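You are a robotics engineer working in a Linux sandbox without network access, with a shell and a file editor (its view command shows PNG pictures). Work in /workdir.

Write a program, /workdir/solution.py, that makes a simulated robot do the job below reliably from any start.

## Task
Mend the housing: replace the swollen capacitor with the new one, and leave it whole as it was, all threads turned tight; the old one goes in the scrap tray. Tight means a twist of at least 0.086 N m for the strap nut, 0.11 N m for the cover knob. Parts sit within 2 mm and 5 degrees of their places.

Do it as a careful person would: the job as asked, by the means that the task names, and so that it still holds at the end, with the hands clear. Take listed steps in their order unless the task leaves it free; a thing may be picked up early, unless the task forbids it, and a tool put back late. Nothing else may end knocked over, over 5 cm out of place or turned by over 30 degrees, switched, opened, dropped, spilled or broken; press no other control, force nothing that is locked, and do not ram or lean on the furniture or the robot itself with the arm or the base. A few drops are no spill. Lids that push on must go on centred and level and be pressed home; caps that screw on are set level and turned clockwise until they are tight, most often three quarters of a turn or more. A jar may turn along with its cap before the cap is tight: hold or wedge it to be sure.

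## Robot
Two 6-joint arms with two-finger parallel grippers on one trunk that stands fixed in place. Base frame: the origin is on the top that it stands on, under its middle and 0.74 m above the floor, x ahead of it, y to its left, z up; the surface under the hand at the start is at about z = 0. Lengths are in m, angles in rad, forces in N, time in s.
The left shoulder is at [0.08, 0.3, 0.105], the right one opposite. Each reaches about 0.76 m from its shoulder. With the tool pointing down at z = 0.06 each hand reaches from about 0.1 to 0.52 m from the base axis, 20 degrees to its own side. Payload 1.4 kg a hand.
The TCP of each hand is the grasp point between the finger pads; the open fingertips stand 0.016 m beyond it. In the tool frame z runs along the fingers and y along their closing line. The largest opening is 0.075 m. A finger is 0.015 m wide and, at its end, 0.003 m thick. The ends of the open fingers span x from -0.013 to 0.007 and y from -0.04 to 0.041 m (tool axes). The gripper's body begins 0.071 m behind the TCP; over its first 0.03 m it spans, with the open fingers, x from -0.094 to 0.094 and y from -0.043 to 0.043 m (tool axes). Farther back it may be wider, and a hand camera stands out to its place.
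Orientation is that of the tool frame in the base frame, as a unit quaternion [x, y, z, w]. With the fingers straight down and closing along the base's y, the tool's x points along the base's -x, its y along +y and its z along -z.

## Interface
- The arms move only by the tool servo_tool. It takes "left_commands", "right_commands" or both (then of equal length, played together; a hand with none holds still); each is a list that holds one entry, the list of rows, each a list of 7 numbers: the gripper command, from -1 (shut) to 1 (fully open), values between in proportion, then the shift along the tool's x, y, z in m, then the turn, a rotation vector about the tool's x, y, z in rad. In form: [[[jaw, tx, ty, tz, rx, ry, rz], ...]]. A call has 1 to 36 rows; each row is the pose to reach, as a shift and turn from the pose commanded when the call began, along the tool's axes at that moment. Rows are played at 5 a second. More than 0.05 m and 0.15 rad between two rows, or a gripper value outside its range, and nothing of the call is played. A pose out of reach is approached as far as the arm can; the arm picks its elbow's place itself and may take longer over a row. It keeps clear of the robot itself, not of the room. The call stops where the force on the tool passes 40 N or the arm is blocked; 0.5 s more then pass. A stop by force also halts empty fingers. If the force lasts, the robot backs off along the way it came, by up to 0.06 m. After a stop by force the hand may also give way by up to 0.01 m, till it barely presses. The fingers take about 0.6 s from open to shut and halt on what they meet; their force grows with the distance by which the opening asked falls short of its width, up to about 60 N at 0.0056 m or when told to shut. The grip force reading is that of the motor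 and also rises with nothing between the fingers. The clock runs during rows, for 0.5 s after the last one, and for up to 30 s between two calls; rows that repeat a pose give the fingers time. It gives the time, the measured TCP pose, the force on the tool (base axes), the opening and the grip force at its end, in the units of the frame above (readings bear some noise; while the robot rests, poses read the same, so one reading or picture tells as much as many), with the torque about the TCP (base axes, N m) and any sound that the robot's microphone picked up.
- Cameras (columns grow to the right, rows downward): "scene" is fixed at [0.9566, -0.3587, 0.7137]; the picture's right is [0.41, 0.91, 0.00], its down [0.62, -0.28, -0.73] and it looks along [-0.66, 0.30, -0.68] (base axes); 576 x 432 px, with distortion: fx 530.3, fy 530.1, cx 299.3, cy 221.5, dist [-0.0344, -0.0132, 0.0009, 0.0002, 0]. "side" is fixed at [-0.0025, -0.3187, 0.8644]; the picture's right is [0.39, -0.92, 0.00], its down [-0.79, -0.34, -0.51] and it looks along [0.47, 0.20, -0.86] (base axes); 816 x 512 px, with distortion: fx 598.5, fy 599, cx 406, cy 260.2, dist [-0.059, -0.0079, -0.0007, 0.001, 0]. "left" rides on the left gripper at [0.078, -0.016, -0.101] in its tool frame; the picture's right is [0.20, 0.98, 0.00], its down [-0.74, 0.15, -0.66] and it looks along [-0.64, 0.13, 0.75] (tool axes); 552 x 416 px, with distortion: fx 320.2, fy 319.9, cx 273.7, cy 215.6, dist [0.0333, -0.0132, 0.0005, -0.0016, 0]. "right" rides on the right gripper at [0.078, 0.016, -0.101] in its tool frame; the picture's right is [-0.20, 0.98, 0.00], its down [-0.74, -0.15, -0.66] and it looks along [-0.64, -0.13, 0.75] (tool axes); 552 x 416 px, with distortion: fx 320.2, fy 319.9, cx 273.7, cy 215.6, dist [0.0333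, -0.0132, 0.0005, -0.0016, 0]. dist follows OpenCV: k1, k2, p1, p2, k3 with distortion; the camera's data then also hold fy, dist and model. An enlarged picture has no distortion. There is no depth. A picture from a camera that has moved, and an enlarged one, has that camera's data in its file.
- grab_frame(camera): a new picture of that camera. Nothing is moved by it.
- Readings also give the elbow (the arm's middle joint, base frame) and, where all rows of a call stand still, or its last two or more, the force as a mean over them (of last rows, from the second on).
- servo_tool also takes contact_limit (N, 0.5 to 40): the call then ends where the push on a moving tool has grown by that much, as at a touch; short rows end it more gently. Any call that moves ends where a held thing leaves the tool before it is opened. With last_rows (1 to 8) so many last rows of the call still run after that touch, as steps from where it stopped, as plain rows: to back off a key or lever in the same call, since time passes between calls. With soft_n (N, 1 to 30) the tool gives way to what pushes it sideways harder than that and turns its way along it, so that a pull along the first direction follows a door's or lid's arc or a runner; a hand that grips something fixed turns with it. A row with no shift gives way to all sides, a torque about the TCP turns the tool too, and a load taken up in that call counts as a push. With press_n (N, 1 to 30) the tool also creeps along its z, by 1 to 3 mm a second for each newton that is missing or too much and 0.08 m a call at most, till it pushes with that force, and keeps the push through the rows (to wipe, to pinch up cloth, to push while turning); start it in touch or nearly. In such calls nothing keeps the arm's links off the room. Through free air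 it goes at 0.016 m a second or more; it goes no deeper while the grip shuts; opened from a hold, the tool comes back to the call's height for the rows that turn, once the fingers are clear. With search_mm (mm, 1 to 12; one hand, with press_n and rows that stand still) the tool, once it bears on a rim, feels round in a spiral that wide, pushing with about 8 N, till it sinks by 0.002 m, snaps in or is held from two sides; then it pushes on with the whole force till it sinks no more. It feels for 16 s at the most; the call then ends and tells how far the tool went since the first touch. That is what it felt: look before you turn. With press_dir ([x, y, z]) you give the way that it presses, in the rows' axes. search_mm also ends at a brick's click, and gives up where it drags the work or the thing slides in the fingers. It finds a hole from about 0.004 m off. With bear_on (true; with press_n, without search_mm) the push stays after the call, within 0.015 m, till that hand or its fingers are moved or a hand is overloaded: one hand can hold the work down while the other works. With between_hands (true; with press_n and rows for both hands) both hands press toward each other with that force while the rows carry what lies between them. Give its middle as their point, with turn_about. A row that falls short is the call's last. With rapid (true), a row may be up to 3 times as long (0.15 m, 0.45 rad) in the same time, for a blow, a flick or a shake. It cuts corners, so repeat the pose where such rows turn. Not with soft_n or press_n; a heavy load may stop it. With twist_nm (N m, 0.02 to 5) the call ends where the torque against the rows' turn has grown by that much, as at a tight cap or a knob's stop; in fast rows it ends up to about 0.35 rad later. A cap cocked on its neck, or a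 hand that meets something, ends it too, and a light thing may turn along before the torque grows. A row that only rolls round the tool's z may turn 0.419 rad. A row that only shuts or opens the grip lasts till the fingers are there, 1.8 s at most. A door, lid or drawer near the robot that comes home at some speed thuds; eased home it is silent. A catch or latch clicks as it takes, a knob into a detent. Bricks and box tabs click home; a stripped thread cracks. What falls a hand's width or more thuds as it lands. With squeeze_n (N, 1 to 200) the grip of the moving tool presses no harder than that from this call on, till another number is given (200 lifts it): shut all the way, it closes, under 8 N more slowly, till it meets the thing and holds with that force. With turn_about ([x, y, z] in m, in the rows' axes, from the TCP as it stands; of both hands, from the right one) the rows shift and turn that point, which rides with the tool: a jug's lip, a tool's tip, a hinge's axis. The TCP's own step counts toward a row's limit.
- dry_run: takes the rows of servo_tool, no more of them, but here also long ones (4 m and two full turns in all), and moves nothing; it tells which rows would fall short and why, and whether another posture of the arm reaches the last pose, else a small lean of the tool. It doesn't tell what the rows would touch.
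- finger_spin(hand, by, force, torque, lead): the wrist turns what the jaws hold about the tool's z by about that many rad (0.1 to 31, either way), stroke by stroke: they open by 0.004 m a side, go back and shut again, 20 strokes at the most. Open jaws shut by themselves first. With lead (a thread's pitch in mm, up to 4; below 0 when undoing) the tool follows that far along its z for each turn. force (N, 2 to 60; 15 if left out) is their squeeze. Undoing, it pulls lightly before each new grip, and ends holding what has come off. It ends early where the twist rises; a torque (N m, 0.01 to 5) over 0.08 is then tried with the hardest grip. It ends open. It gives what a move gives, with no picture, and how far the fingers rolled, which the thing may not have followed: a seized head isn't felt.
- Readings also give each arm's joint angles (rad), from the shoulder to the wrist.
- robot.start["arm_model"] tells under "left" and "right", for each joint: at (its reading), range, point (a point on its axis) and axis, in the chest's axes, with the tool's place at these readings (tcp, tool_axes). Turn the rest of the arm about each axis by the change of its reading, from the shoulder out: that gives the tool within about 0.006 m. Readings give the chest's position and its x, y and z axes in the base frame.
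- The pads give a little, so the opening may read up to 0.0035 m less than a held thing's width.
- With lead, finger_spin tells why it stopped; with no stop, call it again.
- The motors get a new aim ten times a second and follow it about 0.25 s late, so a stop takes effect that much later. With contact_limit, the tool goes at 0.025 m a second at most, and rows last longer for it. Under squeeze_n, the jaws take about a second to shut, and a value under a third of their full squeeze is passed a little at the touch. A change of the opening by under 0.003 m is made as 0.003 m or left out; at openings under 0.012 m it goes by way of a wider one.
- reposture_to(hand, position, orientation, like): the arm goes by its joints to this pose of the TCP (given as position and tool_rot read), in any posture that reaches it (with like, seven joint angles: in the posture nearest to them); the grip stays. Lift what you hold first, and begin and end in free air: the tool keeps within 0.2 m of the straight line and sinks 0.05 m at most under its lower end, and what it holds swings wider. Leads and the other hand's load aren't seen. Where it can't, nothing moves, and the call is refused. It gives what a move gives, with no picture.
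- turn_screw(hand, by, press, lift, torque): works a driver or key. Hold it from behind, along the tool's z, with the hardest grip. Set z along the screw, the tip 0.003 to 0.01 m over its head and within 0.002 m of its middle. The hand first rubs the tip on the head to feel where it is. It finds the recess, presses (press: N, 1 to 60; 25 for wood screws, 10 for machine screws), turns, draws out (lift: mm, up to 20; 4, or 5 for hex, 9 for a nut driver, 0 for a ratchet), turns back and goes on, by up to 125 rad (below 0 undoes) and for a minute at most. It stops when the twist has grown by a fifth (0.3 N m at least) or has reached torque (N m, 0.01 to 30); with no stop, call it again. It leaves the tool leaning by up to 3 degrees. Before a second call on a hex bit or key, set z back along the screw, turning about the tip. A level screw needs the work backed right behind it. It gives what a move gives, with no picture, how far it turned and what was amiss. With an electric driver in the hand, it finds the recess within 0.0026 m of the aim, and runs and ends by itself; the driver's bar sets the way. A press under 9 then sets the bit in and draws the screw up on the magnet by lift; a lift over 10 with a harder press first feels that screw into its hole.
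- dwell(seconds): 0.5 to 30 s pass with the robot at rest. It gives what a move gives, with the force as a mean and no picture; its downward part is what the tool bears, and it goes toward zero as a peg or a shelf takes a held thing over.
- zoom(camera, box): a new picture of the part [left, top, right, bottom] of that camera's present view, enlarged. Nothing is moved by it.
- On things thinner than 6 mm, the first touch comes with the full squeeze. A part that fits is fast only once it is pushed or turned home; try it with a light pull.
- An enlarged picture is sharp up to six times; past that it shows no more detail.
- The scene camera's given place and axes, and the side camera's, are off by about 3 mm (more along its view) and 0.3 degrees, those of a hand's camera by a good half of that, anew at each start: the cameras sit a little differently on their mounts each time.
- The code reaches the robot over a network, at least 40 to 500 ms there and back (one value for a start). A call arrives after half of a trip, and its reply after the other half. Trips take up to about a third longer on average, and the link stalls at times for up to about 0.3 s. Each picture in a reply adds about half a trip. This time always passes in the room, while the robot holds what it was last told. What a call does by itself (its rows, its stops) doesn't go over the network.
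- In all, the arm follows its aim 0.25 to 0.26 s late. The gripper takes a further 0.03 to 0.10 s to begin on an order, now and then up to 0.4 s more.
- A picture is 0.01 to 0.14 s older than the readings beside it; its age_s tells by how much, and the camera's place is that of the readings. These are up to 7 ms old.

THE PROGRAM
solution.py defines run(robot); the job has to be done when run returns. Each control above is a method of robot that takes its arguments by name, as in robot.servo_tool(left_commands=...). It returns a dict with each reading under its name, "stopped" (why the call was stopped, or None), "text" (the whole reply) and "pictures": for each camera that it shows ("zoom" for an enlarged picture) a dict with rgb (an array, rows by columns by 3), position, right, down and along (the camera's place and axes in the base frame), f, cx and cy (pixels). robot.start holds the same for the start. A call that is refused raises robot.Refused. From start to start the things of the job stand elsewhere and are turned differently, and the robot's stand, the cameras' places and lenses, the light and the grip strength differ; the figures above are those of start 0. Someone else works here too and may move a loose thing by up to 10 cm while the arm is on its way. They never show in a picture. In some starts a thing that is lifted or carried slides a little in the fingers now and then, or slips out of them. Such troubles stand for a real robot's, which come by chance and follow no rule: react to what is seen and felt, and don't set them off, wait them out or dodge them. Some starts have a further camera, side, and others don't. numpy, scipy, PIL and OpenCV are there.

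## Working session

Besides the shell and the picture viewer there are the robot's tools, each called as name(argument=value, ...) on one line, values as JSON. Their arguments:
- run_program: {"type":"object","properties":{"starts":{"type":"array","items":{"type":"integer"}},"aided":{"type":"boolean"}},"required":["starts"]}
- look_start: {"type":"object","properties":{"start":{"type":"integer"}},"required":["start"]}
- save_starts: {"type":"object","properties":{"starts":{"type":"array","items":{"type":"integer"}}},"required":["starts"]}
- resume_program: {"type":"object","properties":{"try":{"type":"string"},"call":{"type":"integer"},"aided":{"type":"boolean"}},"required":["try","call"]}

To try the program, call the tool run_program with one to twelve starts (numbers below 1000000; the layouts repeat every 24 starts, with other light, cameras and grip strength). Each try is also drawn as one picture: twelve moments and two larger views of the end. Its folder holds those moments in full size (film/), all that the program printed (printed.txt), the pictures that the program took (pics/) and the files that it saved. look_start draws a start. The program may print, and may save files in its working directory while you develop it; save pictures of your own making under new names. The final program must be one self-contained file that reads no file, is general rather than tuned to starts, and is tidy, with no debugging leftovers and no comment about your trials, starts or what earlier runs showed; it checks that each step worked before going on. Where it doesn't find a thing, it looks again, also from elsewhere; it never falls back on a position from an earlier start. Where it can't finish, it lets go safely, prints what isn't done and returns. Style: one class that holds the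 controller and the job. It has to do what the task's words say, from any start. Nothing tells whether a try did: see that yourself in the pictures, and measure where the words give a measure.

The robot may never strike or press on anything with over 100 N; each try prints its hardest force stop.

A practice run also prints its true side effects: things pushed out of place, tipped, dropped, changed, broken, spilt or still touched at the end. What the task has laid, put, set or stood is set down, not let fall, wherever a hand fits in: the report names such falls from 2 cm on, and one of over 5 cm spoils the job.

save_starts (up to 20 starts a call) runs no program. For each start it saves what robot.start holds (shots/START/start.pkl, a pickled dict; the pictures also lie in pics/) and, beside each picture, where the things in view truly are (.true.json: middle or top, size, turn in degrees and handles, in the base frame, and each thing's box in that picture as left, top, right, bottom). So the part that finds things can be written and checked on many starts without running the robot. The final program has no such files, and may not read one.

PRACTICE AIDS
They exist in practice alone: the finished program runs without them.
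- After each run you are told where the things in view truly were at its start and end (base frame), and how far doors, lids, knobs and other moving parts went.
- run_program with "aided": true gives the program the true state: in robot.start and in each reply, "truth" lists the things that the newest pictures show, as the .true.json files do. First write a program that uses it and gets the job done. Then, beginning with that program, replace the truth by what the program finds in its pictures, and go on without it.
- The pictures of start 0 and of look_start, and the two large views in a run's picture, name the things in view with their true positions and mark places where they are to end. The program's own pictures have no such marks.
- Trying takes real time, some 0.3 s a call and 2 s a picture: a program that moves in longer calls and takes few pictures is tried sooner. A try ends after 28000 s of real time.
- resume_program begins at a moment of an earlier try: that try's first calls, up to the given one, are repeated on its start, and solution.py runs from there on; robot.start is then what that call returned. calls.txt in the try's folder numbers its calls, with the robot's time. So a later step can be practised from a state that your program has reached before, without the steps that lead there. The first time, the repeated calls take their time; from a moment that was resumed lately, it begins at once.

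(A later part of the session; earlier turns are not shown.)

```bash
cd /workdir; cat src/f_plan.py
```

```text
    # -------------------------------------------------------------- planning moves

    def place(self, thing):
        frames = {"table": lambda: np.eye(4), "housing": self.housing, "hand": self.tool}
        return frames[thing.holder]() @ thing.local

    def middle(self, thing):
        return carry(self.place(thing), thing.kind.middle)

    def home(self, thing):
        return self.housing() @ thing.seat

    def solids(self, thing, place=None):
        place = self.place(thing) if place is None else place
        return [(place @ local, size) for local, size in thing.kind.solids]

    def foot(self, arm):
        x, y, _ = arm.points[0] / MM
        return [brick(x, y, 80, 200, 0, 12), drum(x, y, 55, 0, 160)]

    def links(self, arm):
        return [(pose(point), np.array([LINK])) for point in link_points(chain(arm, self.joints(arm))[1])]

    def obstacles(self, ignored=None):
        """All that the working arm has to keep clear of; its own foot comes first."""
        idle = next(arm for arm in self.arms.values() if arm is not self.arm)
        hand = [(self.read_pose(idle) @ place, size) for place, size in (brick(-5, 0, 215, 140, -160, -35), brick(-20, 0, 85, 120, -35, 25))]
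        mast = [(place, size + 0.015) for place, size in MAST]
        things = [thing for thing in self.things.values() if thing.holder != "hand" and thing is not ignored]
        return self.foot(self.arm) + self.foot(idle) + self.links(idle) + hand + mast + [solid for thing in things for solid in self.solids(thing)]

    def hand_points(self, opening):
        return self.arm.skin[:, :3] + self.arm.skin[:, 3:] * EY * opening / 2

    def room(self, q, points, solids):
        """At this posture, how far these points of the hand and the arm's links stay from the solids and from the table."""
        tool, joints, _ = self.true_chain(q)
        points = carry(tool, points)
        return np.array([min(clearance(points, solids), clearance(link_points(joints), solids[2:], LINK + 0.03) - LINK), points[:, 2].min()])

    def access(self, goal, lift, opening, solids, margin, floor=2.5 * MM, elbow=0.0):
        """Whether the hand can come to goal in a straight line from this shift off it, with the elbow bent by at least this much."""
        points, need = self.hand_points(opening), (margin, floor)
        at_goal = carry(goal, points)
        q = self.joints_for(goal) if at_goal[:, 2].min() >= floor and clearance(at_goal, solids, margin) >= margin else None
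        if q is None or q[2] < elbow:
            return False
        path = self.straight(shifted(goal, lift), 0.015, goal, q, 0.03)
        return path is not None and all((self.room(step, points, solids) >= need).all() for step in [q] + path)

    def within_reach(self, goal):
        """The goal, drawn in by the few millimetres that bring it and the way to it within the arm's reach."""
        options = (shifted(goal, -step * level(self.outward(goal[:3, 3]))) for step in np.arange(0, 0.011, 0.002))
        return next((option for option in options if self.straight(option, margin=0.02)), goal)

    def steepest(self, point, roll=0.0):
        """The most upright pose in which the hand comfortably reaches a point, or None."""
        out = self.outward(point)
        goals = (tool_down(point, out + roll, lean, out) for lean in np.arange(0, 1.5, 0.1))
        return next((goal for goal in goals if self.joints_for(goal, margin=0.06) is not None), None)

    def detours(self, q):
        """Postures that lie above this one or nearer to the arm's base."""
        tool = self.true_chain(q)[0]
        point, out = tool[:3, 3], self.outward(tool[:3, 3])
        roll, base, radius = np.clip(wrap(facing(tool) - out), -1.8, 1.8), self.arm.points[0] * (1, 1, 0), self.reach(point)
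        places = [(radius, point[2] + 0.05, roll), (min(radius, 0.5), 0.16, roll), (min(radius, 0.45), 0.23, roll), (0.25, 0.2, roll),
                  (0.3, 0.3, roll), (0.28, 0.42, roll), (0.15, 0.17, roll), (0.15, 0.17, np.copysign(1.5, roll)), (0.14, 0.24, 0)]
        goals = [self.steepest(base + distance * level(out) + height * EZ, turn) for distance, height, turn in places]
        postures = [self.joints_for(goal) for goal in [shifted(tool, 0.03 * EZ), shifted(tool, 0.08 * EZ)] + goals if goal is not None]
        return [posture for posture in postures if posture is not None]

    def route(self, goal):
        """Joint readings along a clear way to this pose, or None."""
        start, end, solids, points = self.joints(), self.joints_for(goal, margin=0.01), self.obstacles(), self.hand_points(self.gap())
        if end is None:
            return None
        if self.held:
            points = np.vstack([points, carry(self.held.local, self.held.kind.skin)])
        ends = [(self.true_chain(q)[0][:3, 3], self.room(q, points, solids) - MM) for q in (start, end)]

        def free(q):
            tip = self.true_chain(q)[0][:3, 3]
            need = np.min([room + 0.25 * max(0, np.linalg.norm(tip - at) - 0.035) for at, room in ends] + [(0.016, 0.025)], axis=0)
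            return (self.room(q, points, solids) >= need).all()

        @cache
        def clear(a, b):
            return all(map(free, np.linspace(nodes[a], nodes[b], 3 * len(self.sweep(nodes[a], nodes[b])) + 1)[1:]))

        nodes = np.array([start, end])
        if not clear(0, 1):
            nodes = np.array([start, end, *filter(free, self.detours(start) + self.detours(end))])
        lengths = np.linalg.norm((nodes[:, None] - nodes) * (1, 1, 1, 1, 1, 0.5), axis=2) + 0.05
        while (before := dijkstra(lengths, indices=0, return_predecessors=True)[1])[1] >= 0:
            legs = [(before[1], 1)]
            while legs[0][0]:
                legs.insert(0, (before[legs[0][0]], legs[0][0]))
            blocked = next((leg for leg in legs if not clear(*leg)), None)
            if blocked is None:
                return [q for a, b in legs for q in self.sweep(nodes[a], nodes[b]) + [nodes[b]]][:-1]
            lengths[blocked] = np.inf
        return None

    def travel(self, goal):
        path = self.route(goal)
        if path is None:
            raise Mishap("there is no clear way for the arm")
        self.play(path)

    def approach(self, goals, off=None):
        """Go to the first of these poses to which there is a clear way, or to the shift off(pose) from it; gives that pose or None."""
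        for goal in islice(goals, 8):
            path = self.route(shifted(goal, off(goal)) if off else goal)
            if path is not None:
                self.play(path)
                return goal
        return None

    def vantages(self, point, distance, rolls=ROLLS):
        """Poses from which the hand's camera looks down on a point from beyond the fingertips, the best first."""
        out, solids, options = self.outward(point), self.obstacles(), []
        for roll in rolls:
            for lean in np.arange(0.0, 1.3, 0.12):
                goal = tool_down(point, out + roll, lean, out) @ pose((-0.005, 0, -distance))
                if self.access(goal, CENTRE, WIDE, solids, 0.02) and carry(goal, self.hand_points(WIDE))[:, 2].min() > 0.035:
                    options.append((unit((goal @ self.arm.mount)[:3, 3] - point)[2] - 0.06 * abs(roll), goal))
                    break
        return [goal for _, goal in sorted(options, key=lambda option: -option[0])]

    def spots(self, thing, near):
        """Bare places on the table where this thing can be left, the handiest first."""
        side = int(len(self.cells) ** 0.5)
        room = cv2.distanceTransform(self.bare.reshape(side, side).astype(np.uint8), cv2.DIST_L2, 5).ravel() * 0.005
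        radius, span = np.linalg.norm(thing.kind.size[:2]) / 2 if thing.kind.period else thing.kind.size[0] / 2, self.reach(self.cells)
        usable = (room > radius + 0.012) & (span > 0.15) & (span < 0.5)
        points, room, span = self.cells[usable], room[usable], span[usable]
        for solid in self.obstacles(thing) + [solid for name, (_, solids) in self.reserved.items() if name != thing.name for solid in solids]:
            room = np.min([room] + [distances(points + height * EZ, solid) for height in (0.002, 0.02, 0.07)], axis=0)
        room -= radius
        scores = 2 * room.clip(max=0.045) - np.linalg.norm(points - near * (1, 1, 0), axis=1) - 2 * (np.abs(span - 0.3) - 0.06).clip(0)
        return points[peaks(points, np.where(room > 0.014, scores, -np.inf), 0.03, -np.inf, 40)] if len(points) else points

    def resting(self, thing, turn, spot):
        """The place in which the thing, turned this way, rests with its middle over a spot."""
        middle = turn @ thing.kind.middle
        return pose(spot - np.r_[middle[:2], (thing.kind.skin @ turn[2]).min()], turn)

    def landings(self, thing, grip, up, spots, opening, margin=0.008):
        """Poses in which the hand can leave a thing that it holds at grip on these spots, with its own direction up pointing up."""
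        solids, hand = self.obstacles(thing), raising(up) @ grip[:3, :3]
        keep_clear = [points for name, (points, _) in self.reserved.items() if name != thing.name and len(points)]
        for spot in spots:
            for roll in np.r_[ROLLS, 2.05, -2.05]:
                turn = rot(EZ * (self.outward(spot) + roll - facing(hand))) @ raising(up)
                place = self.resting(thing, turn, spot)
                if any(clearance(points, self.solids(thing, place)) < 0.012 for points in keep_clear):
                    break
                goal = place @ grip
                if self.access(goal, self.backing(goal), opening, solids, margin, 0):
                    yield goal

    def backing(self, goal):
        """The shift by which the hand draws back from a thing on the table."""
        return 0.042 * unit(EZ - 0.6 * goal[:3, 2])

    def holds(self, thing, place, leans=None):
        """Poses in which the hand holds an upright thing as it has to for fitting it."""
        point = carry(place, thing.kind.hold * EZ)
        yaws = heading(place[:3, 1]) + np.array([0, np.pi]) if thing.kind.period else self.outward(point) + ROLLS
        return (tip_at(point, yaw, lean) for lean in leans or thing.kind.leans for yaw in yaws)

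    def fits_seat(self, thing, goal):
        """Whether the hand can bring the thing to its seat, or take it from there, in this pose."""
        return self.access(goal, max(thing.kind.entry + 0.008, HOVER) * EZ, thing.kind.opening, self.obstacles(thing), 0.2 * MM)

    def turning_range(self, thing):
        """The lean, and the first and last yaw, of the longest stroke that the hand can make round a thread."""
        point = carry(self.home(thing), thing.kind.hold * EZ)
        yaws, best = self.outward(point) + np.linspace(-1.85, 1.85, 21), (0.5, None)
        for rank, lean in enumerate(thing.kind.leans):
            first = None
            for yaw in yaws:
                free = self.fits_seat(thing, tip_at(point, yaw, lean))
                first = (yaw if first is None else first) if free else None
                if free and yaw - first - 0.3 * rank > best[0]:
                    best = yaw - first - 0.3 * rank, (lean, first, yaw)
            if best[0] > 3.1:
                break
        if best[1] is None:
            raise Unfinished(f"the hand has no room to turn the {thing.name}")
        return best[1]

    def rough_grips(self, thing):
        """Ways to pick up a thing as it lies: pose, width and opening, with those first that let the hand stand it up."""
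        place, kind, middle = self.place(thing), thing.kind, self.middle(thing)
        point, down, options = carry(place, (kind.middle + kind.hold * EZ) / 2), -place[:3, 2], []
        if kind.period:
            axes = [(place[:3, k], kind.width if k == 0 else kind.size[k]) for k in range(3) if abs(place[2, k]) < 0.5]
        elif abs(down[2]) > 0.8:
            axes = [(level(self.outward(point) + turn), kind.width) for turn in np.arange(4) * np.pi / 4]
        else:
            axes = [(unit(np.cross(EZ, down)), kind.width), (down, kind.size[2])]
        skews, leans = np.array([0, 8, -8, 16, -16, 23, -23, 30, -30]) * DEG, np.array([0, 10, 20, 28, 34, 40, 45, 49, 51, 53, 56, 58]) * DEG
        for (axis, width), side, skew, lean in product(axes, (1, -1), skews, leans):
            yaw = heading(axis) + side * np.pi / 2 + skew
            hand = rot(-level(yaw) * side * np.arcsin(axis[2]) / 2) @ tool_down(CENTRE, yaw, lean)[:3, :3]
            slant = np.arccos(hand[:, 2] @ down)
            cost = abs(slant - 39 * DEG) if slant < 42 * DEG else 0.5 + 0.3 * lean + 0.3 * (level(yaw) @ down < -0.7)
            cost = {1: abs(lean - 0.8), -1: abs(lean - 0.2)}.get(int(down[2] / 0.8), cost) + 2 * abs(skew)
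            for rise, short in product((0.003, 0.006, 0.009), (0.0, 0.007)):
                tip = (middle if abs(axis @ down) > 0.8 else point) + rise * EZ - short * level(yaw)
                options.append((cost + 30 * rise + 80 * short, pose(tip - 0.009 * hand[:, 2], hand), width, min(WIDE, width + 0.016 + 0.025 * abs(skew))))
        return [option[1:] for option in sorted(options, key=lambda option: option[0])]
```

```bash
cd /workdir; cat src/g_find.py
```

```text
    # -------------------------------------------------------------- looking

    def look(self, point=None, radius=None):
        """A view from the hand, enlarged to this radius round a point if one is given, with the fingers masked."""
        side, lens = self.arm.side, self.arm.lens
        if point is None:
            picture = self.robot.grab_frame(camera=side)["pictures"][side]
        else:
            lens.pose = self.tool() @ self.camera_mount()
            half = max(radius * lens.focal[0] / np.linalg.norm(point - lens.pose[:3, 3]), lens.size[1] / 12)
            half = np.minimum(half * lens.size / lens.size[1], lens.size / 2)
            middle = np.clip(project(lens, point), half, lens.size - half)
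            picture = self.robot.zoom(camera=side, box=[int(round(value)) for value in np.r_[middle - half, middle + half]])["pictures"]["zoom"]
        view = make_view(picture)
        view.q, view.sense, view.gap = self.joints(), self.arm.sense, self.gap()
        view.read = view.pose @ inverse(self.arm.mount)
        self.place_view(view)
        for solid in finger_solids(view.gap):
            paint(view, view.blind, carry(view.tool, solid), 0.011 * view.focal[0])
        return view

    def place_view(self, view):
        view.tool = self.true_pose(view.q, view.read, view.sense)
        view.pose = view.tool @ self.camera_mount()

    def room_views(self):
        """A new view from each fixed camera, with the robot and the leaflet masked."""
        robot = MAST + [(place, 0.7 * size) for arm in self.arms.values() for place, size in self.links(arm)]
        cameras = [camera for camera in ("scene", "side") if camera in self.robot.start["pictures"]]
        return [masked(make_view(self.robot.grab_frame(camera=camera)["pictures"][camera]), robot) for camera in cameras]

    def without_decoys(self, view, thing):
        """The view with the leaflet and the other things of this one's colour masked."""
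        others = [other for other in self.things.values() if other is not thing and other.sure and other.holder != "hand"
                  and other.kind.colour in (None, thing.kind.colour) and not (other.holder == "housing" and self.closed() and other.name != "knob")]
        return masked(view, [(place, size + 0.004) for other in others for place, size in self.solids(other)[:1 if other.kind is LEAFLET else None]])

    def closed(self):
        return "cover" not in self.things or self.things["cover"].holder == "housing"

    def find_camera(self):
        """Find from the outline of the open fingers where the camera sits on the hand."""
        view = self.look(self.tool()[:3, 3], 0.045)
        view.pose, view.blind = self.arm.mount, np.zeros_like(view.blind)
        shape = finger_outline(view.gap)
        place, _ = slide_shape(view, shape, np.eye(4), 5 * MM)
        fit = fit_shape([view], shape, place, np.r_[[3 * MM] * 3, [1e-5] * 3], np.array([2, 1, 0.6, 0.5]) * MM, np.eye(4))
        if fit.support > 0.7:
            self.arm.lens_shift = -fit.place[:3, 3]
        return fit.support > 0.7

    def map_table(self, views):
        """Map the table's top: the convex outline of the even wood that these views show joined to the things on it."""
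        side = int(len(self.cells) ** 0.5)
        marks = np.array([self.middle(thing)[:2] for thing in self.things.values()] + [(0, 0)])
        nearest = np.linalg.norm(self.cells[:, None, :2] - marks, axis=2).min(1)
        top = self.bare | (nearest < 0.04)
        for view in views:
            grey = cv2.GaussianBlur(view.image.mean(-1), (0, 0), 1)
            even = np.hypot(*np.gradient(grey)) < 0.028
            wood = spot_values(view, cv2.medianBlur(tint(view, "wood"), 5) * even, self.cells, np.zeros((1, 2))) > 0.7
            wood = cv2.morphologyEx(wood.reshape(side, side).astype(np.uint8), cv2.MORPH_OPEN, np.ones((7, 7), np.uint8))
            regions = cv2.connectedComponents(wood, connectivity=4)[1].ravel()
            top |= np.isin(regions, regions[(nearest < 0.1) & (regions > 0)])
        hull = cv2.convexHull(cv2.findNonZero(top.reshape(side, side).astype(np.uint8)))
        self.bare = cv2.fillConvexPoly(np.zeros((side, side), np.uint8), hull, 1).ravel() > 0

    def survey(self, views):
        """Look in these views for the things that have not been found yet; gives the names of those still missing."""
        things = self.things
        for name, kind in (("housing", HOUSING), ("leaflet", LEAFLET), ("tray", TRAY), ("new capacitor", CAPACITOR), ("board", BOARD)):
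            if name in things:
                continue
            thing = SimpleNamespace(name=name, kind=kind, holder="table", local=None, sure=kind is not CAPACITOR)
            seen = [self.without_decoys(view, thing) for view in views]
            if kind is LEAFLET and "housing" in things:
                thing.local = find_leaflet(views, self.middle(things["housing"]))
            elif kind is CAPACITOR:
                thing.local = next((pose(point) for point, score in find_patches(seen, kind) if score > 0.4), None)
            elif kind is BOARD and "new capacitor" in things:
                thing.local = find_flat(seen, kind, self.middle(things["new capacitor"]), 0.16)
            elif kind in (HOUSING, TRAY):
                thing.local = find_flat(seen, kind)
            if thing.local is not None:
                things[name] = thing
        return [name for name in ("housing", "leaflet", "tray", "new capacitor") if name not in things]

    def sight_housing(self, reach=4 * MM, view=None):
        """Look at the housing and correct the arm by it; tells whether it is where it should be."""
        place, closed = self.housing(), self.closed()
        view = view or self.look(place[:3, 3] + 0.045 * EZ, 0.08 + reach)
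        view = masked(view, [(at, size + 0.002) for at, size in self.solids(self.held)] if self.held else [])
        shape = closed_outline if closed else open_outline([name for name, thing in self.things.items() if thing.holder == "housing"])
        spread = np.r_[[0.01] * 3, 0.04, 0.04, 0.1]
        if closed or self.yaw_known:
            fit = fit_shape([view], shape, slide_shape(view, shape, place, reach)[0], spread, np.array([4 if closed else 3, 2, 1, 0.8]) * MM)
        else:
            turns = [place @ upright(CENTRE, yaw) for yaw in np.arange(0, 2 * np.pi, 5 * DEG)]
            fit = recognise(view, shape, turns, reach, spread, np.array([3, 2, 1, 0.8]) * MM)
        if fit.support < (0.55 if closed else 0.7) or fit.count < 60:
            return False
        if not (closed or self.yaw_known):
            self.move_housing(upright(place[:3, 3], heading(fit.place[:3, 0])))
            cover = self.things["cover"]
            cover.seat = inverse(self.housing()) @ upright(self.housing()[:3, 3], heading(place[:3, 0])) @ cover.seat
            self.yaw_known = True
        elif len(self.sightings) > 4 and np.linalg.norm(difference(fit.place, place)[:2]) > 5 * MM:
            self.move_housing(fit.place)
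        self.note(view, fit.place, fit.information)
        return True

    def check_housing(self):
        """Make sure of the housing's place, and find it again if it has been moved."""
        if self.sight_housing() or self.sight_housing(0.025):
            return
        housing = self.things["housing"]
        housing.sure = False
        raise Mishap("the housing is not where it was")

    def sight(self, thing, reach=0.012):
        """Look at a thing on the table and take up its place; tells whether it is still there."""
        place, kind = self.place(thing), thing.kind
        view = self.look(self.middle(thing), kind.size.max() * 0.6 + 0.008 + reach / 2)
        erect, rise = self.standing(thing), min(0.06 * kind.size.max(), 0.003)
        spread = np.r_[0.008, 0.008, rise, 1e-3, 1e-3, 0.1] if erect else np.r_[0.006, 0.006, 0.004, 0.04, 0.04, 0.06]
        fit = track(view, self.showing(thing), place, reach, spread)
        if not self.plausible(view, kind, fit):
            return False
        if fit.count > 25:
            thing.local = upright(fit.place[:3, 3], heading(fit.place[:3, 0])) if erect else fit.place
        return True

    def showing(self, thing):
        """The shape of a thing on the table, less what its neighbours hide."""
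        middle, kind = self.middle(thing)[None], thing.kind
        near = [solid for solid in self.obstacles(thing) if kind.size.min() * 0.6 < distances(middle, solid)[0] < 0.1]
        return screened(kind.outline, self.place(thing), near)

    def in_view(self, thing, goal):
        """Whether the hand's camera sees most of a thing on its way down to this pose."""
        eye = carry(inverse(self.place(thing)) @ goal, self.arm.mount[:3, 3])
        return len(self.showing(thing)(eye)) > 0.75 * len(thing.kind.outline(eye))

    def plausible(self, view, kind, fit):
        """Whether a fit has enough edges, and the thing's colour within them."""
        place, size = kind.solids[-1]
        pixels = project(view, carry(fit.place, skin((place, 0.7 * size), size.max() / 4)))
        seen = in_sight(view, pixels)
        return fit.support > 0.65 and seen.any() and sample(tint(view, kind.colour), pixels[seen]).mean() > 0.15

    def sight_held(self):
        """See how the thing lies in the fingers; tells whether that is clear."""
        thing, kind = self.held, self.held.kind
        view = self.look(self.middle(thing), kind.size.max() * 0.6 + 0.012)
        view.pose, pads = self.camera_mount(), np.array([0, 0, 0.01])
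        firm, loose = np.r_[2 * MM, 0.4 * MM, MM, 0.003, 0.03, 0.003], np.r_[4 * MM, 1.5 * MM, 4 * MM, 0.08, 0.12, 0.08]
        prior = squared(kind, thing.local) if thing.square else thing.local
        fits = [fit_shape([view], kind.outline, prior, firm if thing.square else loose, np.array([2, 1.2, 0.8, 0.6]) * MM)]
        if fits[0].support < 0.85:
            for turn, skew in product((0, 0.15, -0.15, 0.35, -0.35, 0.6, -0.6), (0,) if thing.square else (0, 0.25, -0.25)):
                place = pose(pads, rot(EY * turn) @ rot(self.tool()[2, :3] * skew)) @ pose(-pads) @ prior
                start = slide_shape(view, kind.outline, place, 8 * MM)[0]
                spread = loose * (1, 0.5, 1, 0.1, 1, 0.1) if thing.square else loose
                fits.append(fit_shape([view], kind.outline, start, spread, np.array([3, 2, 1, 0.6]) * MM, place))
            fits[0].support += 0.06
        fit = max(fits, key=lambda entry: entry.support * (entry.count > 20))
        if fit.support > 0.65:
            thing.local = fit.place
        return fit.support > 0.65

    def sight_seated(self, thing):
        """How far a part that has been fitted stands above its seat."""
        self.check_housing()
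        kind, place = thing.kind, self.place(thing)
        view = self.look(self.middle(thing), kind.size.max() * 0.6 + 0.012)
        fit = track(view, self.showing(thing), place, 0.006, np.r_[0.3 * MM, 0.3 * MM, 4 * MM, 0.02, 0.02, 0.02])
        return (difference(fit.place, place) / np.r_[[MM] * 3, [DEG] * 3]).round(1)

    def sight_flat(self, thing, view, reach):
        """Take up the place of the tray or the board from a view of the hand, and correct the arm by it."""
        place = self.place(thing)
        turns = [place @ upright(CENTRE, yaw) for yaw in np.arange(0, np.pi, 9 * DEG)]
        fit = recognise(view, thing.kind.outline, turns, reach, np.r_[0.01, 0.01, 0.005, 0.02, 0.02, 0.1], np.array([6, 4, 2, 1.5]) * MM)
        if fit.support < 0.6 or fit.count < 60:
            return False
        thing.local = flattened(self.note(view, fit.place, fit.information, flat=True))
        return True

    def spot(self, thing, point):
        """Look for a thing, lying in any way, round this point."""
        kind, wide = thing.kind, self.look()
        board = self.things.get("board")
        if board and np.linalg.norm(self.middle(board) - point) < 0.13:
            self.sight_flat(board, wide, 0.025)
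        for foot, _ in find_patches([self.without_decoys(wide, thing)], kind, point, 0.14)[:3]:
            if kind is TRAY:
                thing.local = upright(foot)
                if self.sight_flat(thing, wide, 0.04):
                    return True
                continue
            middle, fits = foot + kind.middle[2] * EZ, []
            while len(fits) < 2 and not (fits and fits[0].support > 0.9):
                view = self.look(middle, kind.size.max() * 0.6 + 0.02)
                fit = find_posture(view, kind, middle)
                if not self.plausible(view, kind, fit):
                    break
                fits.append(fit)
                middle = carry(fit.place, kind.middle)
            if fits:
                place = max(fits, key=lambda entry: entry.support).place
                yaw = heading((place if kind.period else thing.local)[:3, 0])
                thing.local = upright(place[:3, 3], yaw) if place[2, 2] > 0.98 else place
                return True
        return False

    def clues(self, thing):
        """Places at which to look for a thing, the likeliest first."""
        last = self.middle(thing) * (1, 1, 0)
        yield last
        for region in ((last, 0.2), ((0.15, 0), 0.7)):
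            yield from (point for point, _ in find_patches([self.without_decoys(view, thing) for view in self.room_views()], thing.kind, *region)[:2])
        yield from (last + 0.1 * level(turn) for turn in np.arange(6) * np.pi / 3)

    def locate(self, thing):
        """Find a thing on the table with the hand's camera, wherever it has got to."""
        if not self.held:
            self.set_jaw(WIDE)
        for point in self.clues(thing):
            vantages = self.vantages(point + 0.01 * EZ, 0.13 if thing.kind.size.max() > 0.1 else 0.1)
            if self.approach(vantages) is not None and self.spot(thing, point):
                thing.sure = True
                return
        raise Unfinished(f"the {thing.name} cannot be found")
```

```bash
cd /workdir; head -260 src/h_skills.py
```

```text
    # -------------------------------------------------------------- taking and leaving things

    def grasp(self, thing, width):
        """Shut the fingers on a thing and check that it is there; a thing that lies tumbled may be caught askew."""
        place, size = self.place(thing), thing.kind.size
        self.set_jaw(squeeze_n=thing.kind.squeeze)
        thing.square = abs(self.gap() - width) < 0.002 + 0.04 * width
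        if not (thing.square or not self.standing(thing) and 0.8 * size.min() < self.gap() < np.linalg.norm(size)):
            self.set_jaw(min(WIDE, max(self.gap(), width) + 0.008))
            self.slide(shifted(self.tool(), 0.03 * EZ if thing.holder == "housing" else self.backing(self.tool())))
            thing.sure = thing.holder != "table"
            raise Mishap(f"the fingers missed the {thing.name}")
        local = inverse(self.tool()) @ place
        thing.width, thing.local = self.gap(), squared(thing.kind, local) if thing.square else local
        thing.holder, self.held = "hand", thing

    def release(self, holder, place, opening):
        self.slide(self.tool())
        self.held.holder, self.held.local, self.held = holder, place, None
        self.set_jaw(opening)

    def let_fall(self):
        """Note that the held thing has left the fingers."""
        thing, self.held = self.held, None
        thing.local, thing.holder, thing.sure = flattened(self.place(thing)), "table", False
        return thing

    def pick(self, thing, goal, width, opening):
        """Pick a thing up from the table, following it with the camera on the way down."""
        self.set_jaw(opening)
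        self.travel(shifted(goal, self.backing(goal)))
        for share, reach in ((0.45, 0.014), (0.0, 0.006)):
            before = self.place(thing)
            if not self.sight(thing, reach):
                thing.sure = False
                raise Mishap(f"the {thing.name} is not where it was")
            middle = carry(before, thing.kind.middle)
            goal = shifted(about(middle, difference(self.place(thing), before)[5]) @ goal, self.middle(thing) - middle)
            aim = self.within_reach(goal)
            self.slide(shifted(aim, share * self.backing(aim)), 0.008)
        self.settle(aim, 0.7 * MM)
        self.grasp(thing, width)
        self.slide(self.within_reach(shifted(self.tool(), self.backing(aim))), 0.01)

    def set_down(self, plan, floor=0.0):
        """Lower the held thing until it bears on the floor, in the first pose that the plan gives for its grip, and let go."""
        thing = self.held
        opening = max(thing.width + 0.012, thing.kind.opening)
        goal = self.approach(plan(inverse(thing.local), opening), self.backing)
        if goal is None:
            raise Mishap(f"there is no place to leave the {thing.name}")
        before = thing.local
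        seen = self.sight_held()
        if np.linalg.norm(difference(thing.local, before)[3:]) > 2 * DEG and (goal @ before)[2, 2] > 0.99:
            goal = self.approach([*islice(plan(inverse(thing.local), opening), 1), goal], self.backing)
        goal = shifted(goal, (floor - carry(goal @ thing.local, thing.kind.skin)[:, 2].min()) * EZ)
        self.slide(shifted(goal, 0.012 * EZ), 0.015)
        for depth in (0.004, 0.009, 0.014):
            self.slide(shifted(goal, -depth * EZ), 0.004, bound=True)
            if self.tool()[2, 3] > goal[2, 3] - depth + 0.0025:
                break
        else:
            self.bare &= np.linalg.norm((self.cells - goal[:3, 3])[:, :2], axis=1) > 0.05
            self.slide(shifted(goal, self.backing(goal)))
            raise Mishap(f"the {thing.name} met no ground")
        place = self.place(thing)
        standing = seen and place[2, 2] > 0.99
        self.release("table", upright(place[:3, 3], heading(place[:3, 0])) if standing else place, opening)
        thing.sure = seen
        self.slide(shifted(self.tool(), self.backing(goal)), 0.012)

    def parking(self, thing, up, near):
        """A plan for leaving a thing on the table with its own direction up pointing up."""
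        spots = self.spots(thing, near)
        return lambda grip, opening: self.landings(thing, grip, up, spots, opening)

    def park(self):
        thing = self.held
        self.set_down(self.parking(thing, EZ, self.middle(thing)))

    def standing(self, thing):
        return thing.local[2, 2] > 0.9999

    def first_grip(self, thing):
        """The best way to pick up a thing as it lies."""
        solids, grips = self.obstacles(), self.rough_grips(thing)
        floor = min(0.0, carry(self.place(thing), thing.kind.skin)[:, 2].min()) + 2.5 * MM
        for margin, elbow in ((2 * MM, 0.4), (MM, 0.0)):
            for goal, width, opening in grips:
                if self.access(goal, self.backing(goal), opening, solids, margin, floor, elbow):
                    return goal, width, opening
        raise Unfinished(f"the {thing.name} lies where the hand cannot take it")

    def fitting_grip(self, thing):
        """A pose in which the hand can take a standing part so as to fit it, and the turn that it will have on its seat; or None."""
        place, kind, solids = self.place(thing), thing.kind, self.obstacles(thing)
        leans = self.turning_range(thing)[:1] if kind.pitch else None
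        goals = [goal for goal in self.holds(thing, place, leans)
                 if self.access(goal, self.backing(goal), kind.opening, solids, 2 * MM, place[2, 3] + 2 * MM, 0.4)]
        goals.sort(key=lambda goal: not self.in_view(thing, goal))
        return next(((goal, turn) for turn, goal in product((0, np.pi) if kind.period else ROLLS, goals) if kind.pitch
                     or self.fits_seat(thing, self.home(thing) @ upright(CENTRE, turn) @ inverse(place) @ goal)), None)

    def righting(self, thing):
        """A plan for leaving a thing upright where the hand can take it again, or else lying so that it can be stood up."""
        spots, solids, kind = self.spots(thing, self.housing()[:3, 3]), self.obstacles(thing), thing.kind
        up = self.place(thing)[2, :3]
        back = (up if abs(up[2]) < 0.7 else -thing.local[2, :3]) * (1, 1, 0)
        lying = max((EX, -EX, EY, -EY), key=lambda axis: axis @ back) if kind.period else unit(back)

        def plan(grip, opening):
            firm = thing.square and grip[2, 2] < -np.cos(50 * DEG)
            for goal in self.landings(thing, grip, EZ, spots, opening, 0.006) if firm else ():
                holds = self.holds(thing, goal @ inverse(grip), (0.2,))
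                if any(abs(wrap(facing(hold) - self.outward(hold[:3, 3]))) < 1.75
                       and self.access(hold, self.backing(hold), kind.opening, solids, 0.008) for hold in holds):
                    yield goal
            for room, tilt in product((0.02, 0.008, None), (0, 0.15, 0.3)):
                for goal in self.landings(thing, grip, unit(lying - tilt * grip[:3, 2]), spots, opening):
                    place = goal @ inverse(grip)
                    steep = tip_at(carry(place, kind.middle) + 0.008 * EZ, heading(-place[:3, 2]), 51 * DEG)
                    handy = abs(wrap(facing(steep) - self.outward(steep[:3, 3]))) < 1.1
                    if room is None or handy and self.access(steep, self.backing(steep), opening, solids, room):
                        yield goal
        return plan

    def stand_up(self, thing, handy):
        """See to it that a thing stands upright where handy finds a use for it, and give what that finds."""
        for _ in range(6):
            if not self.held:
                if not thing.sure:
                    self.locate(thing)
                if self.standing(thing) and (found := handy(thing)):
                    return found
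                self.pick(thing, *self.first_grip(thing))
                self.sight_held()
            self.set_down(self.righting(thing))
            thing.sure = thing.sure and self.sight(thing)
        raise Mishap(f"the {thing.name} does not stay upright")

    def fetch(self, thing):
        """Pick a part up from the table in a grip with which it can be fitted."""
        goal, thing.turn = self.stand_up(thing, self.fitting_grip)
        self.pick(thing, goal, thing.kind.width, thing.kind.opening + 0.004)

    # -------------------------------------------------------------- working in the housing

    def reach_into(self, thing, aim):
        """Bring the open fingers round a part of the housing; aim gives their pose."""
        self.set_jaw(thing.kind.opening)
        self.travel(shifted(aim(), HOVER * EZ))
        self.check_housing()
        self.slide(shifted(aim(), 0.014 * EZ), 0.01)
        self.settle(shifted(aim(), 0.014 * EZ), tries=1)
        self.slide(aim(), 0.005)
        self.settle(aim())

    def draw_out(self, thing):
        """Lift the held part straight off its seat, pulling harder step by step if it sticks."""
        start = self.tool()
        rise = self.home(thing)[2, 3] + thing.kind.entry + 0.008 - self.place(thing)[2, 3]
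        self.slide(shifted(start, 0.012 * EZ), 0.003, bound=True)
        for pull in (0.017, 0.022, 0.027, 0.032):
            if self.tool()[2, 3] > start[2, 3] + 0.007:
                return self.slide(shifted(start, max(rise, 0.015) * EZ), 0.008)
            self.slide(shifted(start, pull * EZ), 0.05, bound=True)
        self.slide(start)
        self.release("housing", thing.seat, thing.kind.opening)
        self.slide(shifted(start, HOVER * EZ), 0.01)
        raise Mishap(f"the {thing.name} does not come off")

    def lift_off(self, thing):
        goal = next((goal for goal in self.holds(thing, self.home(thing)) if self.fits_seat(thing, goal)), None)
        if goal is None:
            raise Unfinished(f"the hand cannot get at the {thing.name}")
        grip = inverse(self.housing()) @ goal
        self.reach_into(thing, lambda: self.housing() @ grip)
        self.grasp(thing, thing.kind.width)
        self.draw_out(thing)

    def stroke(self, thing, grip, start, end, rise, pull=0.0, step=0.27, **options):
        """Turn the hand round a thread from one yaw to another, holding its part at grip and following its rise."""
        axis, q, path = self.place_on_thread(thing), self.joints(), []
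        count = int(abs(end - start) / step) + 1
        for share, extra in [((k + 1) / count, 0) for k in range(count)] + ([(1, pull / 2), (1, pull)] if pull else []):
            q = self.joints_for(upright(axis + (share * rise + extra) * EZ, start + share * (end - start)) @ grip, q, 0.005)
            if q is None:
                raise Mishap("a stroke is out of the arm's reach")
            path.append(q)
        return self.play(path, **({"rapid": True} if step > 0.14 else {}), **options)

    def place_on_thread(self, thing):
        return self.home(thing)[:3, 3] + thing.raised * EZ

    def unscrew(self, thing):
        """Turn a nut or the knob until it comes off in the fingers."""
        kind = thing.kind
        lean, first, last = self.turning_range(thing)
        grip, rise = tip_at(kind.hold * EZ, 0, lean), kind.pitch * (last - first) / (2 * np.pi)

        def aim():
            return upright(self.place_on_thread(thing), first) @ grip

        self.reach_into(thing, aim)
        for count in range(int(3 * kind.rest / rise)):
            pull = 0.006 * (thing.raised + rise > 0.55 * kind.rest)
            self.stroke(thing, grip, first, last, rise, pull, jaw=-1.0, bound=True, squeeze_n=kind.squeeze)
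            if self.gap() < 0.7 * kind.width:
                raise Mishap(f"the fingers missed the {thing.name}")
            thing.raised = min(thing.raised + rise, kind.rest)
            if pull and self.tool()[2, 3] > aim()[2, 3] + 0.6 * pull:
                thing.holder, thing.local, thing.width, thing.square, self.held = "hand", inverse(grip), self.gap(), True, thing
                return self.draw_out(thing)
            self.stroke(thing, grip, last, first, 0, jaw=jaw_for(kind.opening))
            if count % 4 == 0:
                self.check_housing()
            self.settle(aim(), MM, 1)
        raise Unfinished(f"the {thing.name} does not come loose")

    def take_off(self, thing):
        if thing.holder == "housing":
            (self.unscrew if thing.kind.pitch else self.lift_off)(thing)
        if thing.holder == "hand":
            self.park()
        if not (self.closed() or self.yaw_known):
            self.study_housing()

    def scrap(self, thing):
        """Pull the old capacitor and set it down in the tray."""
        tray = self.things["tray"]
        if thing.holder == "housing":
            self.lift_off(thing)
        elif thing.holder == "table":
            self.locate(thing)
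            if self.in_tray(thing):
                return
            self.pick(thing, *self.first_grip(thing))
        self.locate(tray)
        self.set_down(self.binning(thing), 0.004)
        self.reserved.pop(thing.name, None)

    def in_tray(self, thing):
        return (np.abs(carry(inverse(self.place(self.things["tray"])), self.middle(thing))[:2]) < (0.06, 0.05)).all()

    def binning(self, thing):
        """A plan for leaving a capacitor in the tray, as upright and as near its middle as the arm can."""
        tray = self.things["tray"]
        offsets = sorted(([x, y, 0.004] for x in np.linspace(-0.032, 0.032, 5) for y in np.linspace(-0.022, 0.022, 3)), key=np.linalg.norm)
        walls = self.solids(tray)[1:]

        def plan(grip, opening):
            for tilt in np.arange(0, 1.3, 0.15):
                up = np.cos(tilt) * EZ + np.sin(tilt) * unit(-grip[:3, 0] * (1, 1, 0))
                for goal in self.landings(thing, grip, up, carry(self.place(tray), offsets), opening, 0.006):
                    if clearance(carry(goal @ inverse(grip), thing.kind.skin), walls) > 0.008:
                        yield goal
        return plan

    def seat(self, thing, aim, rests):
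```

```bash
cd /workdir; tail -n +261 src/h_skills.py
```

```text
        """Lower the held part onto its seat, feeling round for it; aim gives the part's place, rests whether it has got there."""
        kind = thing.kind
        over = (kind.entry + 0.006) * EZ
        self.travel(shifted(aim() @ inverse(thing.local), over + 0.002 * EZ))
        for count, offset in enumerate(PROBES):
            if count % 3 == 0:
                view = self.look(self.place(thing)[:3, 3] * (1, 1, 0) + 0.05 * EZ, 0.075) if kind is not COVER else None
                if not self.sight_held():
                    raise Mishap(f"the {thing.name} lies askew in the fingers")
                if view and not self.sight_housing(view=view):
                    self.check_housing()
            goal = shifted(aim() @ inverse(thing.local), offset * (1.7 if kind is not CAPACITOR else 1))
            self.slide(shifted(goal, over - 0.003 * EZ), 0.005)
            self.settle(shifted(goal, over - 0.003 * EZ), 0.35 * MM)
            if rests(goal):
                return
            self.slide(shifted(self.tool(), (goal[2, 3] - self.tool()[2, 3]) * EZ + over), 0.008, bound=True)
        raise Mishap(f"the {thing.name} does not go onto its seat")

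    def press(self, goal, depth, pace=0.003):
        """Push down to this depth under goal, and give the height over goal at which the hand comes to rest."""
        self.slide(shifted(goal, -depth * EZ), pace, bound=True)
        return self.tool()[2, 3] - goal[2, 3]

    def fit(self, thing):
        """Put the held capacitor, strap or cover in its place."""
        kind = thing.kind

        def rests(goal):
            if kind is CAPACITOR:
                return self.press(goal, 0.007) < kind.entry - MM and self.press(goal, 0.022) < 1.2 * MM
            if kind is COVER and self.press(shifted(goal, 0.03 * EZ), 0, 0.01) > 0.004:
                return False
            return self.press(goal, 0.003) < 1.8 * MM

        self.seat(thing, lambda: self.home(thing) @ upright(CENTRE, thing.turn), rests)
        self.release("housing", thing.seat, kind.opening)
        self.slide(shifted(self.tool(), HOVER * EZ), 0.01)

    def start_thread(self, thing):
        """Set the held nut or knob on its thread and turn it until the thread holds it."""
        kind = thing.kind
        _, first, last = self.turning_range(thing)

        def aim():
            return upright(self.home(thing)[:3, 3], last - facing(inverse(thing.local)))

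        def rests(goal):
            height = self.press(shifted(goal, kind.rest * EZ), 0.003)
            if height > 0.003:
                return False
            thing.raised = kind.rest + height
            start = self.hand_yaw()
            grip = inverse(upright(self.place_on_thread(thing), start)) @ self.tool()
            self.stroke(thing, shifted(grip, -0.002 * EZ), start, first, 0, 0.009, bound=True)
            if self.tool()[2, 3] < (self.place_on_thread(thing) + grip[:3, 3])[2] + 0.003:
                return True
            self.slide(shifted(self.tool(), 0.005 * EZ))
            self.stroke(thing, shifted(grip, 0.012 * EZ), first, last, 0)
            return False

        self.seat(thing, aim, rests)
        thing.raised = kind.rest - kind.pitch * (last - first) / (2 * np.pi)
        self.release("housing", thing.seat, kind.opening)

    def tighten(self, thing):
        """Turn a nut or the knob down until its twist stops the hand twice running."""
        kind = thing.kind
        lean, first, last = self.turning_range(thing)
        grip, stops = tip_at(kind.hold * EZ, 0, lean), 0

        def aim():
            return upright(self.place_on_thread(thing), last) @ grip

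        if np.linalg.norm(carry(self.tool(), TIP) - carry(aim(), TIP)) > 0.005:
            self.reach_into(thing, aim)
        for count in range(int(3 * kind.rest / kind.pitch * 2 * np.pi / (last - first))):
            self.stroke(thing, grip, self.hand_yaw(), last, 0, jaw=jaw_for(kind.opening))
            if count % 4 == 1:
                self.check_housing()
            self.settle(aim(), MM, 1)
            drop = min(thing.raised, kind.pitch * (last - first) / (2 * np.pi))
            if thing.raised - drop > 0.8 * kind.pitch:
                stopped = self.stroke(thing, grip, last, first, -drop, jaw=-1.0, bound=True, squeeze_n=kind.squeeze)
            else:
                stopped = self.stroke(thing, grip, last, first, -drop, step=0.07 if stops else 0.135, jaw=-1.0, bound=True, squeeze_n=40, twist_nm=kind.twist)
            if self.gap() < 0.7 * kind.width:
                raise Mishap(f"the fingers missed the {thing.name}")
            turned = last - self.hand_yaw()
            thing.raised = max(0.0, thing.raised - kind.pitch * turned / (2 * np.pi))
            stops = stops + 1 if stopped and (turned < 0.6 or not stops) else int(bool(stopped))
            if stops == 2:
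                self.set_jaw(kind.opening)
                self.slide(shifted(self.tool(), HOVER * EZ), 0.01)
                return
        raise Unfinished(f"the {thing.name} does not get tight")

    def put_on(self, thing):
        if thing.holder != "housing":
            self.fetch(thing)
            (self.start_thread if thing.kind.pitch else self.fit)(thing)
        if thing.kind.pitch:
            self.tighten(thing)
        self.sight_seated(thing)
        self.reserved.pop(thing.name, None)

    # -------------------------------------------------------------- the whole job

    def lookouts(self):
        """High poses of the hand from which its camera overlooks the table."""
        base = self.arm.points[0] * (1, 1, 0)
        inward = -np.sign(base[1])
        goals = (self.steepest(base + 0.28 * level(inward * turn) + 0.4 * EZ, roll) for turn in (0.0, 0.9, -0.9, 1.7) for roll in (1.8, -1.8))
        return (goal for goal in goals if goal is not None)

    def take_stock(self):
        """Find the things, moving the arms out of the way and looking from the hands where some are hidden."""
        views = self.room_views()
        missing = self.survey(views)
        near = self.middle(self.things["housing"]) if "housing" in self.things else CENTRE
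        for self.arm in sorted(self.arms.values(), key=lambda arm: self.reach(near, arm)):
            for goal in self.lookouts() if missing else ():
                self.travel(goal)
                missing = self.survey(self.room_views()) and self.survey([self.look()])
                if not missing:
                    break
        if set(missing) - {"leaflet"}:
            raise Unfinished(f"not found: {', '.join(missing)}")
        self.map_table(views)

    def choose_arm(self):
        """Take the arm that reaches everything best, and put the other out of its way."""
        points = np.array([self.middle(self.things[name]) for name in ("housing", "tray", "new capacitor")])
        arm, idle = sorted(self.arms.values(), key=lambda arm: (self.reach(points, arm) * (1.55, 1.03, 1)).max())
        hand = self.read_pose(idle)[:3, 3]
        if np.linalg.norm((points - hand)[:, :2], axis=1).min() < 0.27 and self.reach(points, idle).min() < 0.33:
            self.arm = idle
            turn = max(np.linspace(-1.6, 1.6, 9), key=lambda turn: np.linalg.norm(points - idle.points[0] - 0.25 * level(turn), axis=1).min())
            self.travel(self.steepest(idle.points[0] * (1, 1, 0) + 0.25 * level(turn) + 0.32 * EZ))
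        self.arm = arm
        housing = self.things["housing"]
        arm.guess[SITE] = arm.fix[SITE] = (*housing.local[:2, 3], 0)
        housing.holder, housing.local = "housing", np.eye(4)
        for name, (kind, seat) in PARTS.items():
            thing = self.things.setdefault(name, SimpleNamespace(name=name, kind=kind, holder="housing", local=pose(seat), sure=True))
            thing.seat, thing.raised, thing.turn = pose(seat), 0.0, 0.0

    def study_housing(self):
        """Look at the housing from several sides, which shows how the arm's readings err."""
        found, camera_known = 0, self.arm.lens_shift.any()
        self.set_jaw(WIDE)
        for rolls in ((0, 0.4, -0.4), (1.2, 0.8, 0.4), (-1.2, -0.8, -0.4), (0, 0.4, -0.4)):
            point = self.housing()[:3, 3] + (0.06 if found < 3 else 0.045) * EZ
            goal = next((goal for roll in rolls for goal in self.vantages(point, 0.1, [roll])), None)
            if goal is not None:
                self.travel(goal)
                camera_known = camera_known or self.find_camera()
                found += self.sight_housing(0.03 if found < 2 else 0.01)
        if found < 2:
            self.things["housing"].sure = False
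            raise Mishap("the housing is not where it was")

    def find_housing(self):
        """Find the housing again after it has been moved."""
        housing = self.things["housing"]
        self.travel(self.steepest(self.arm.points[0] * (1, 1, 0) + 0.22 * level(self.outward(self.tool()[:3, 3])) + 0.25 * EZ))
        views = [self.without_decoys(view, housing) for view in self.room_views()]
        found = find_patches(views, HOUSING, self.housing()[:3, 3], 0.2)
        if not found:
            raise Unfinished("the housing cannot be found")
        self.move_housing(upright(found[0][0], heading(self.housing()[:3, 0])))
        if self.held:
            self.park()
        housing.sure = True
        self.study_housing()

    def attempt(self, step, *arguments):
        """Do a step, and do it again after a mishap."""
        for _ in range(6):
            try:
                if "housing" in self.things and not self.things["housing"].sure:
                    self.find_housing()
                return step(*arguments)
            except Mishap as mishap:
                print(f"Trying again: {mishap}.")
                reason = mishap
        raise Unfinished(reason)

    def reserve(self):
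        """Keep room for the hand at the tray and for the cover on the table."""
        old, cover = self.things["old capacitor"], self.things["cover"]
        goal = next(self.binning(old)(tip_at(CAPACITOR.hold * EZ, np.pi / 2, 0.1), 0.05), None)
        if goal is not None:
            self.reserved[old.name] = carry(goal, self.hand_points(0.05)), []
        for spot in self.spots(cover, self.housing()[:3, 3])[:1]:
            self.reserved[cover.name] = np.zeros((0, 3)), self.solids(cover, pose(spot))

    def withdraw(self):
        """Take the hand up and away from everything."""
        base = self.arm.points[0] * (1, 1, 0)
        self.travel(self.steepest(base + 0.25 * level(self.outward(self.tool()[:3, 3])) + 0.22 * EZ))

    def prepare(self):
        """Share out the room on the table, and stand the new capacitor ready."""
        new = self.things["new capacitor"]
        self.map_table(self.room_views())
        self.reserve()
        self.stand_up(new, lambda thing: self.reach(self.middle(thing)) < 0.45)
        holds = self.holds(new, self.place(new), (0.1,))
        self.reserved[new.name] = np.vstack([carry(hold, self.hand_points(0.05)) for hold in holds]), []

    def steps(self):
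        names = list(PARTS)[:5]
        return ([("find the things", self.take_stock), ("choose an arm", self.choose_arm), ("measure the housing", self.study_housing),
                 ("stand the new capacitor ready", self.prepare)] + [(f"take the {name} off", self.take_off, name) for name in names]
                + [("put the old capacitor in the tray", self.scrap, "old capacitor")]
                + [(f"fit the {name}", self.put_on, name) for name in ["new capacitor"] + names[::-1]] + [("clear the hands", self.withdraw)])

    def give_up(self):
        """Leave what is held, and take the hand away."""
        for step in ([self.park] if self.held else []) + [self.withdraw]:
            with suppress(Unfinished, Mishap, self.robot.Refused):
                step()

    def mend(self):
        steps = self.steps()
        for index, (_, step, *names) in enumerate(steps):
            try:
                self.attempt(step, *(self.things[name] for name in names))
            except (Unfinished, self.robot.Refused) as reason:
                self.give_up()
                print(f"Stopped: {reason}. Not done: {'; '.join(words for words, *_ in steps[index:])}.")
                return
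        print("The capacitor is replaced and the housing is closed and tight.")


def run(robot):
    Job(robot).mend()
```

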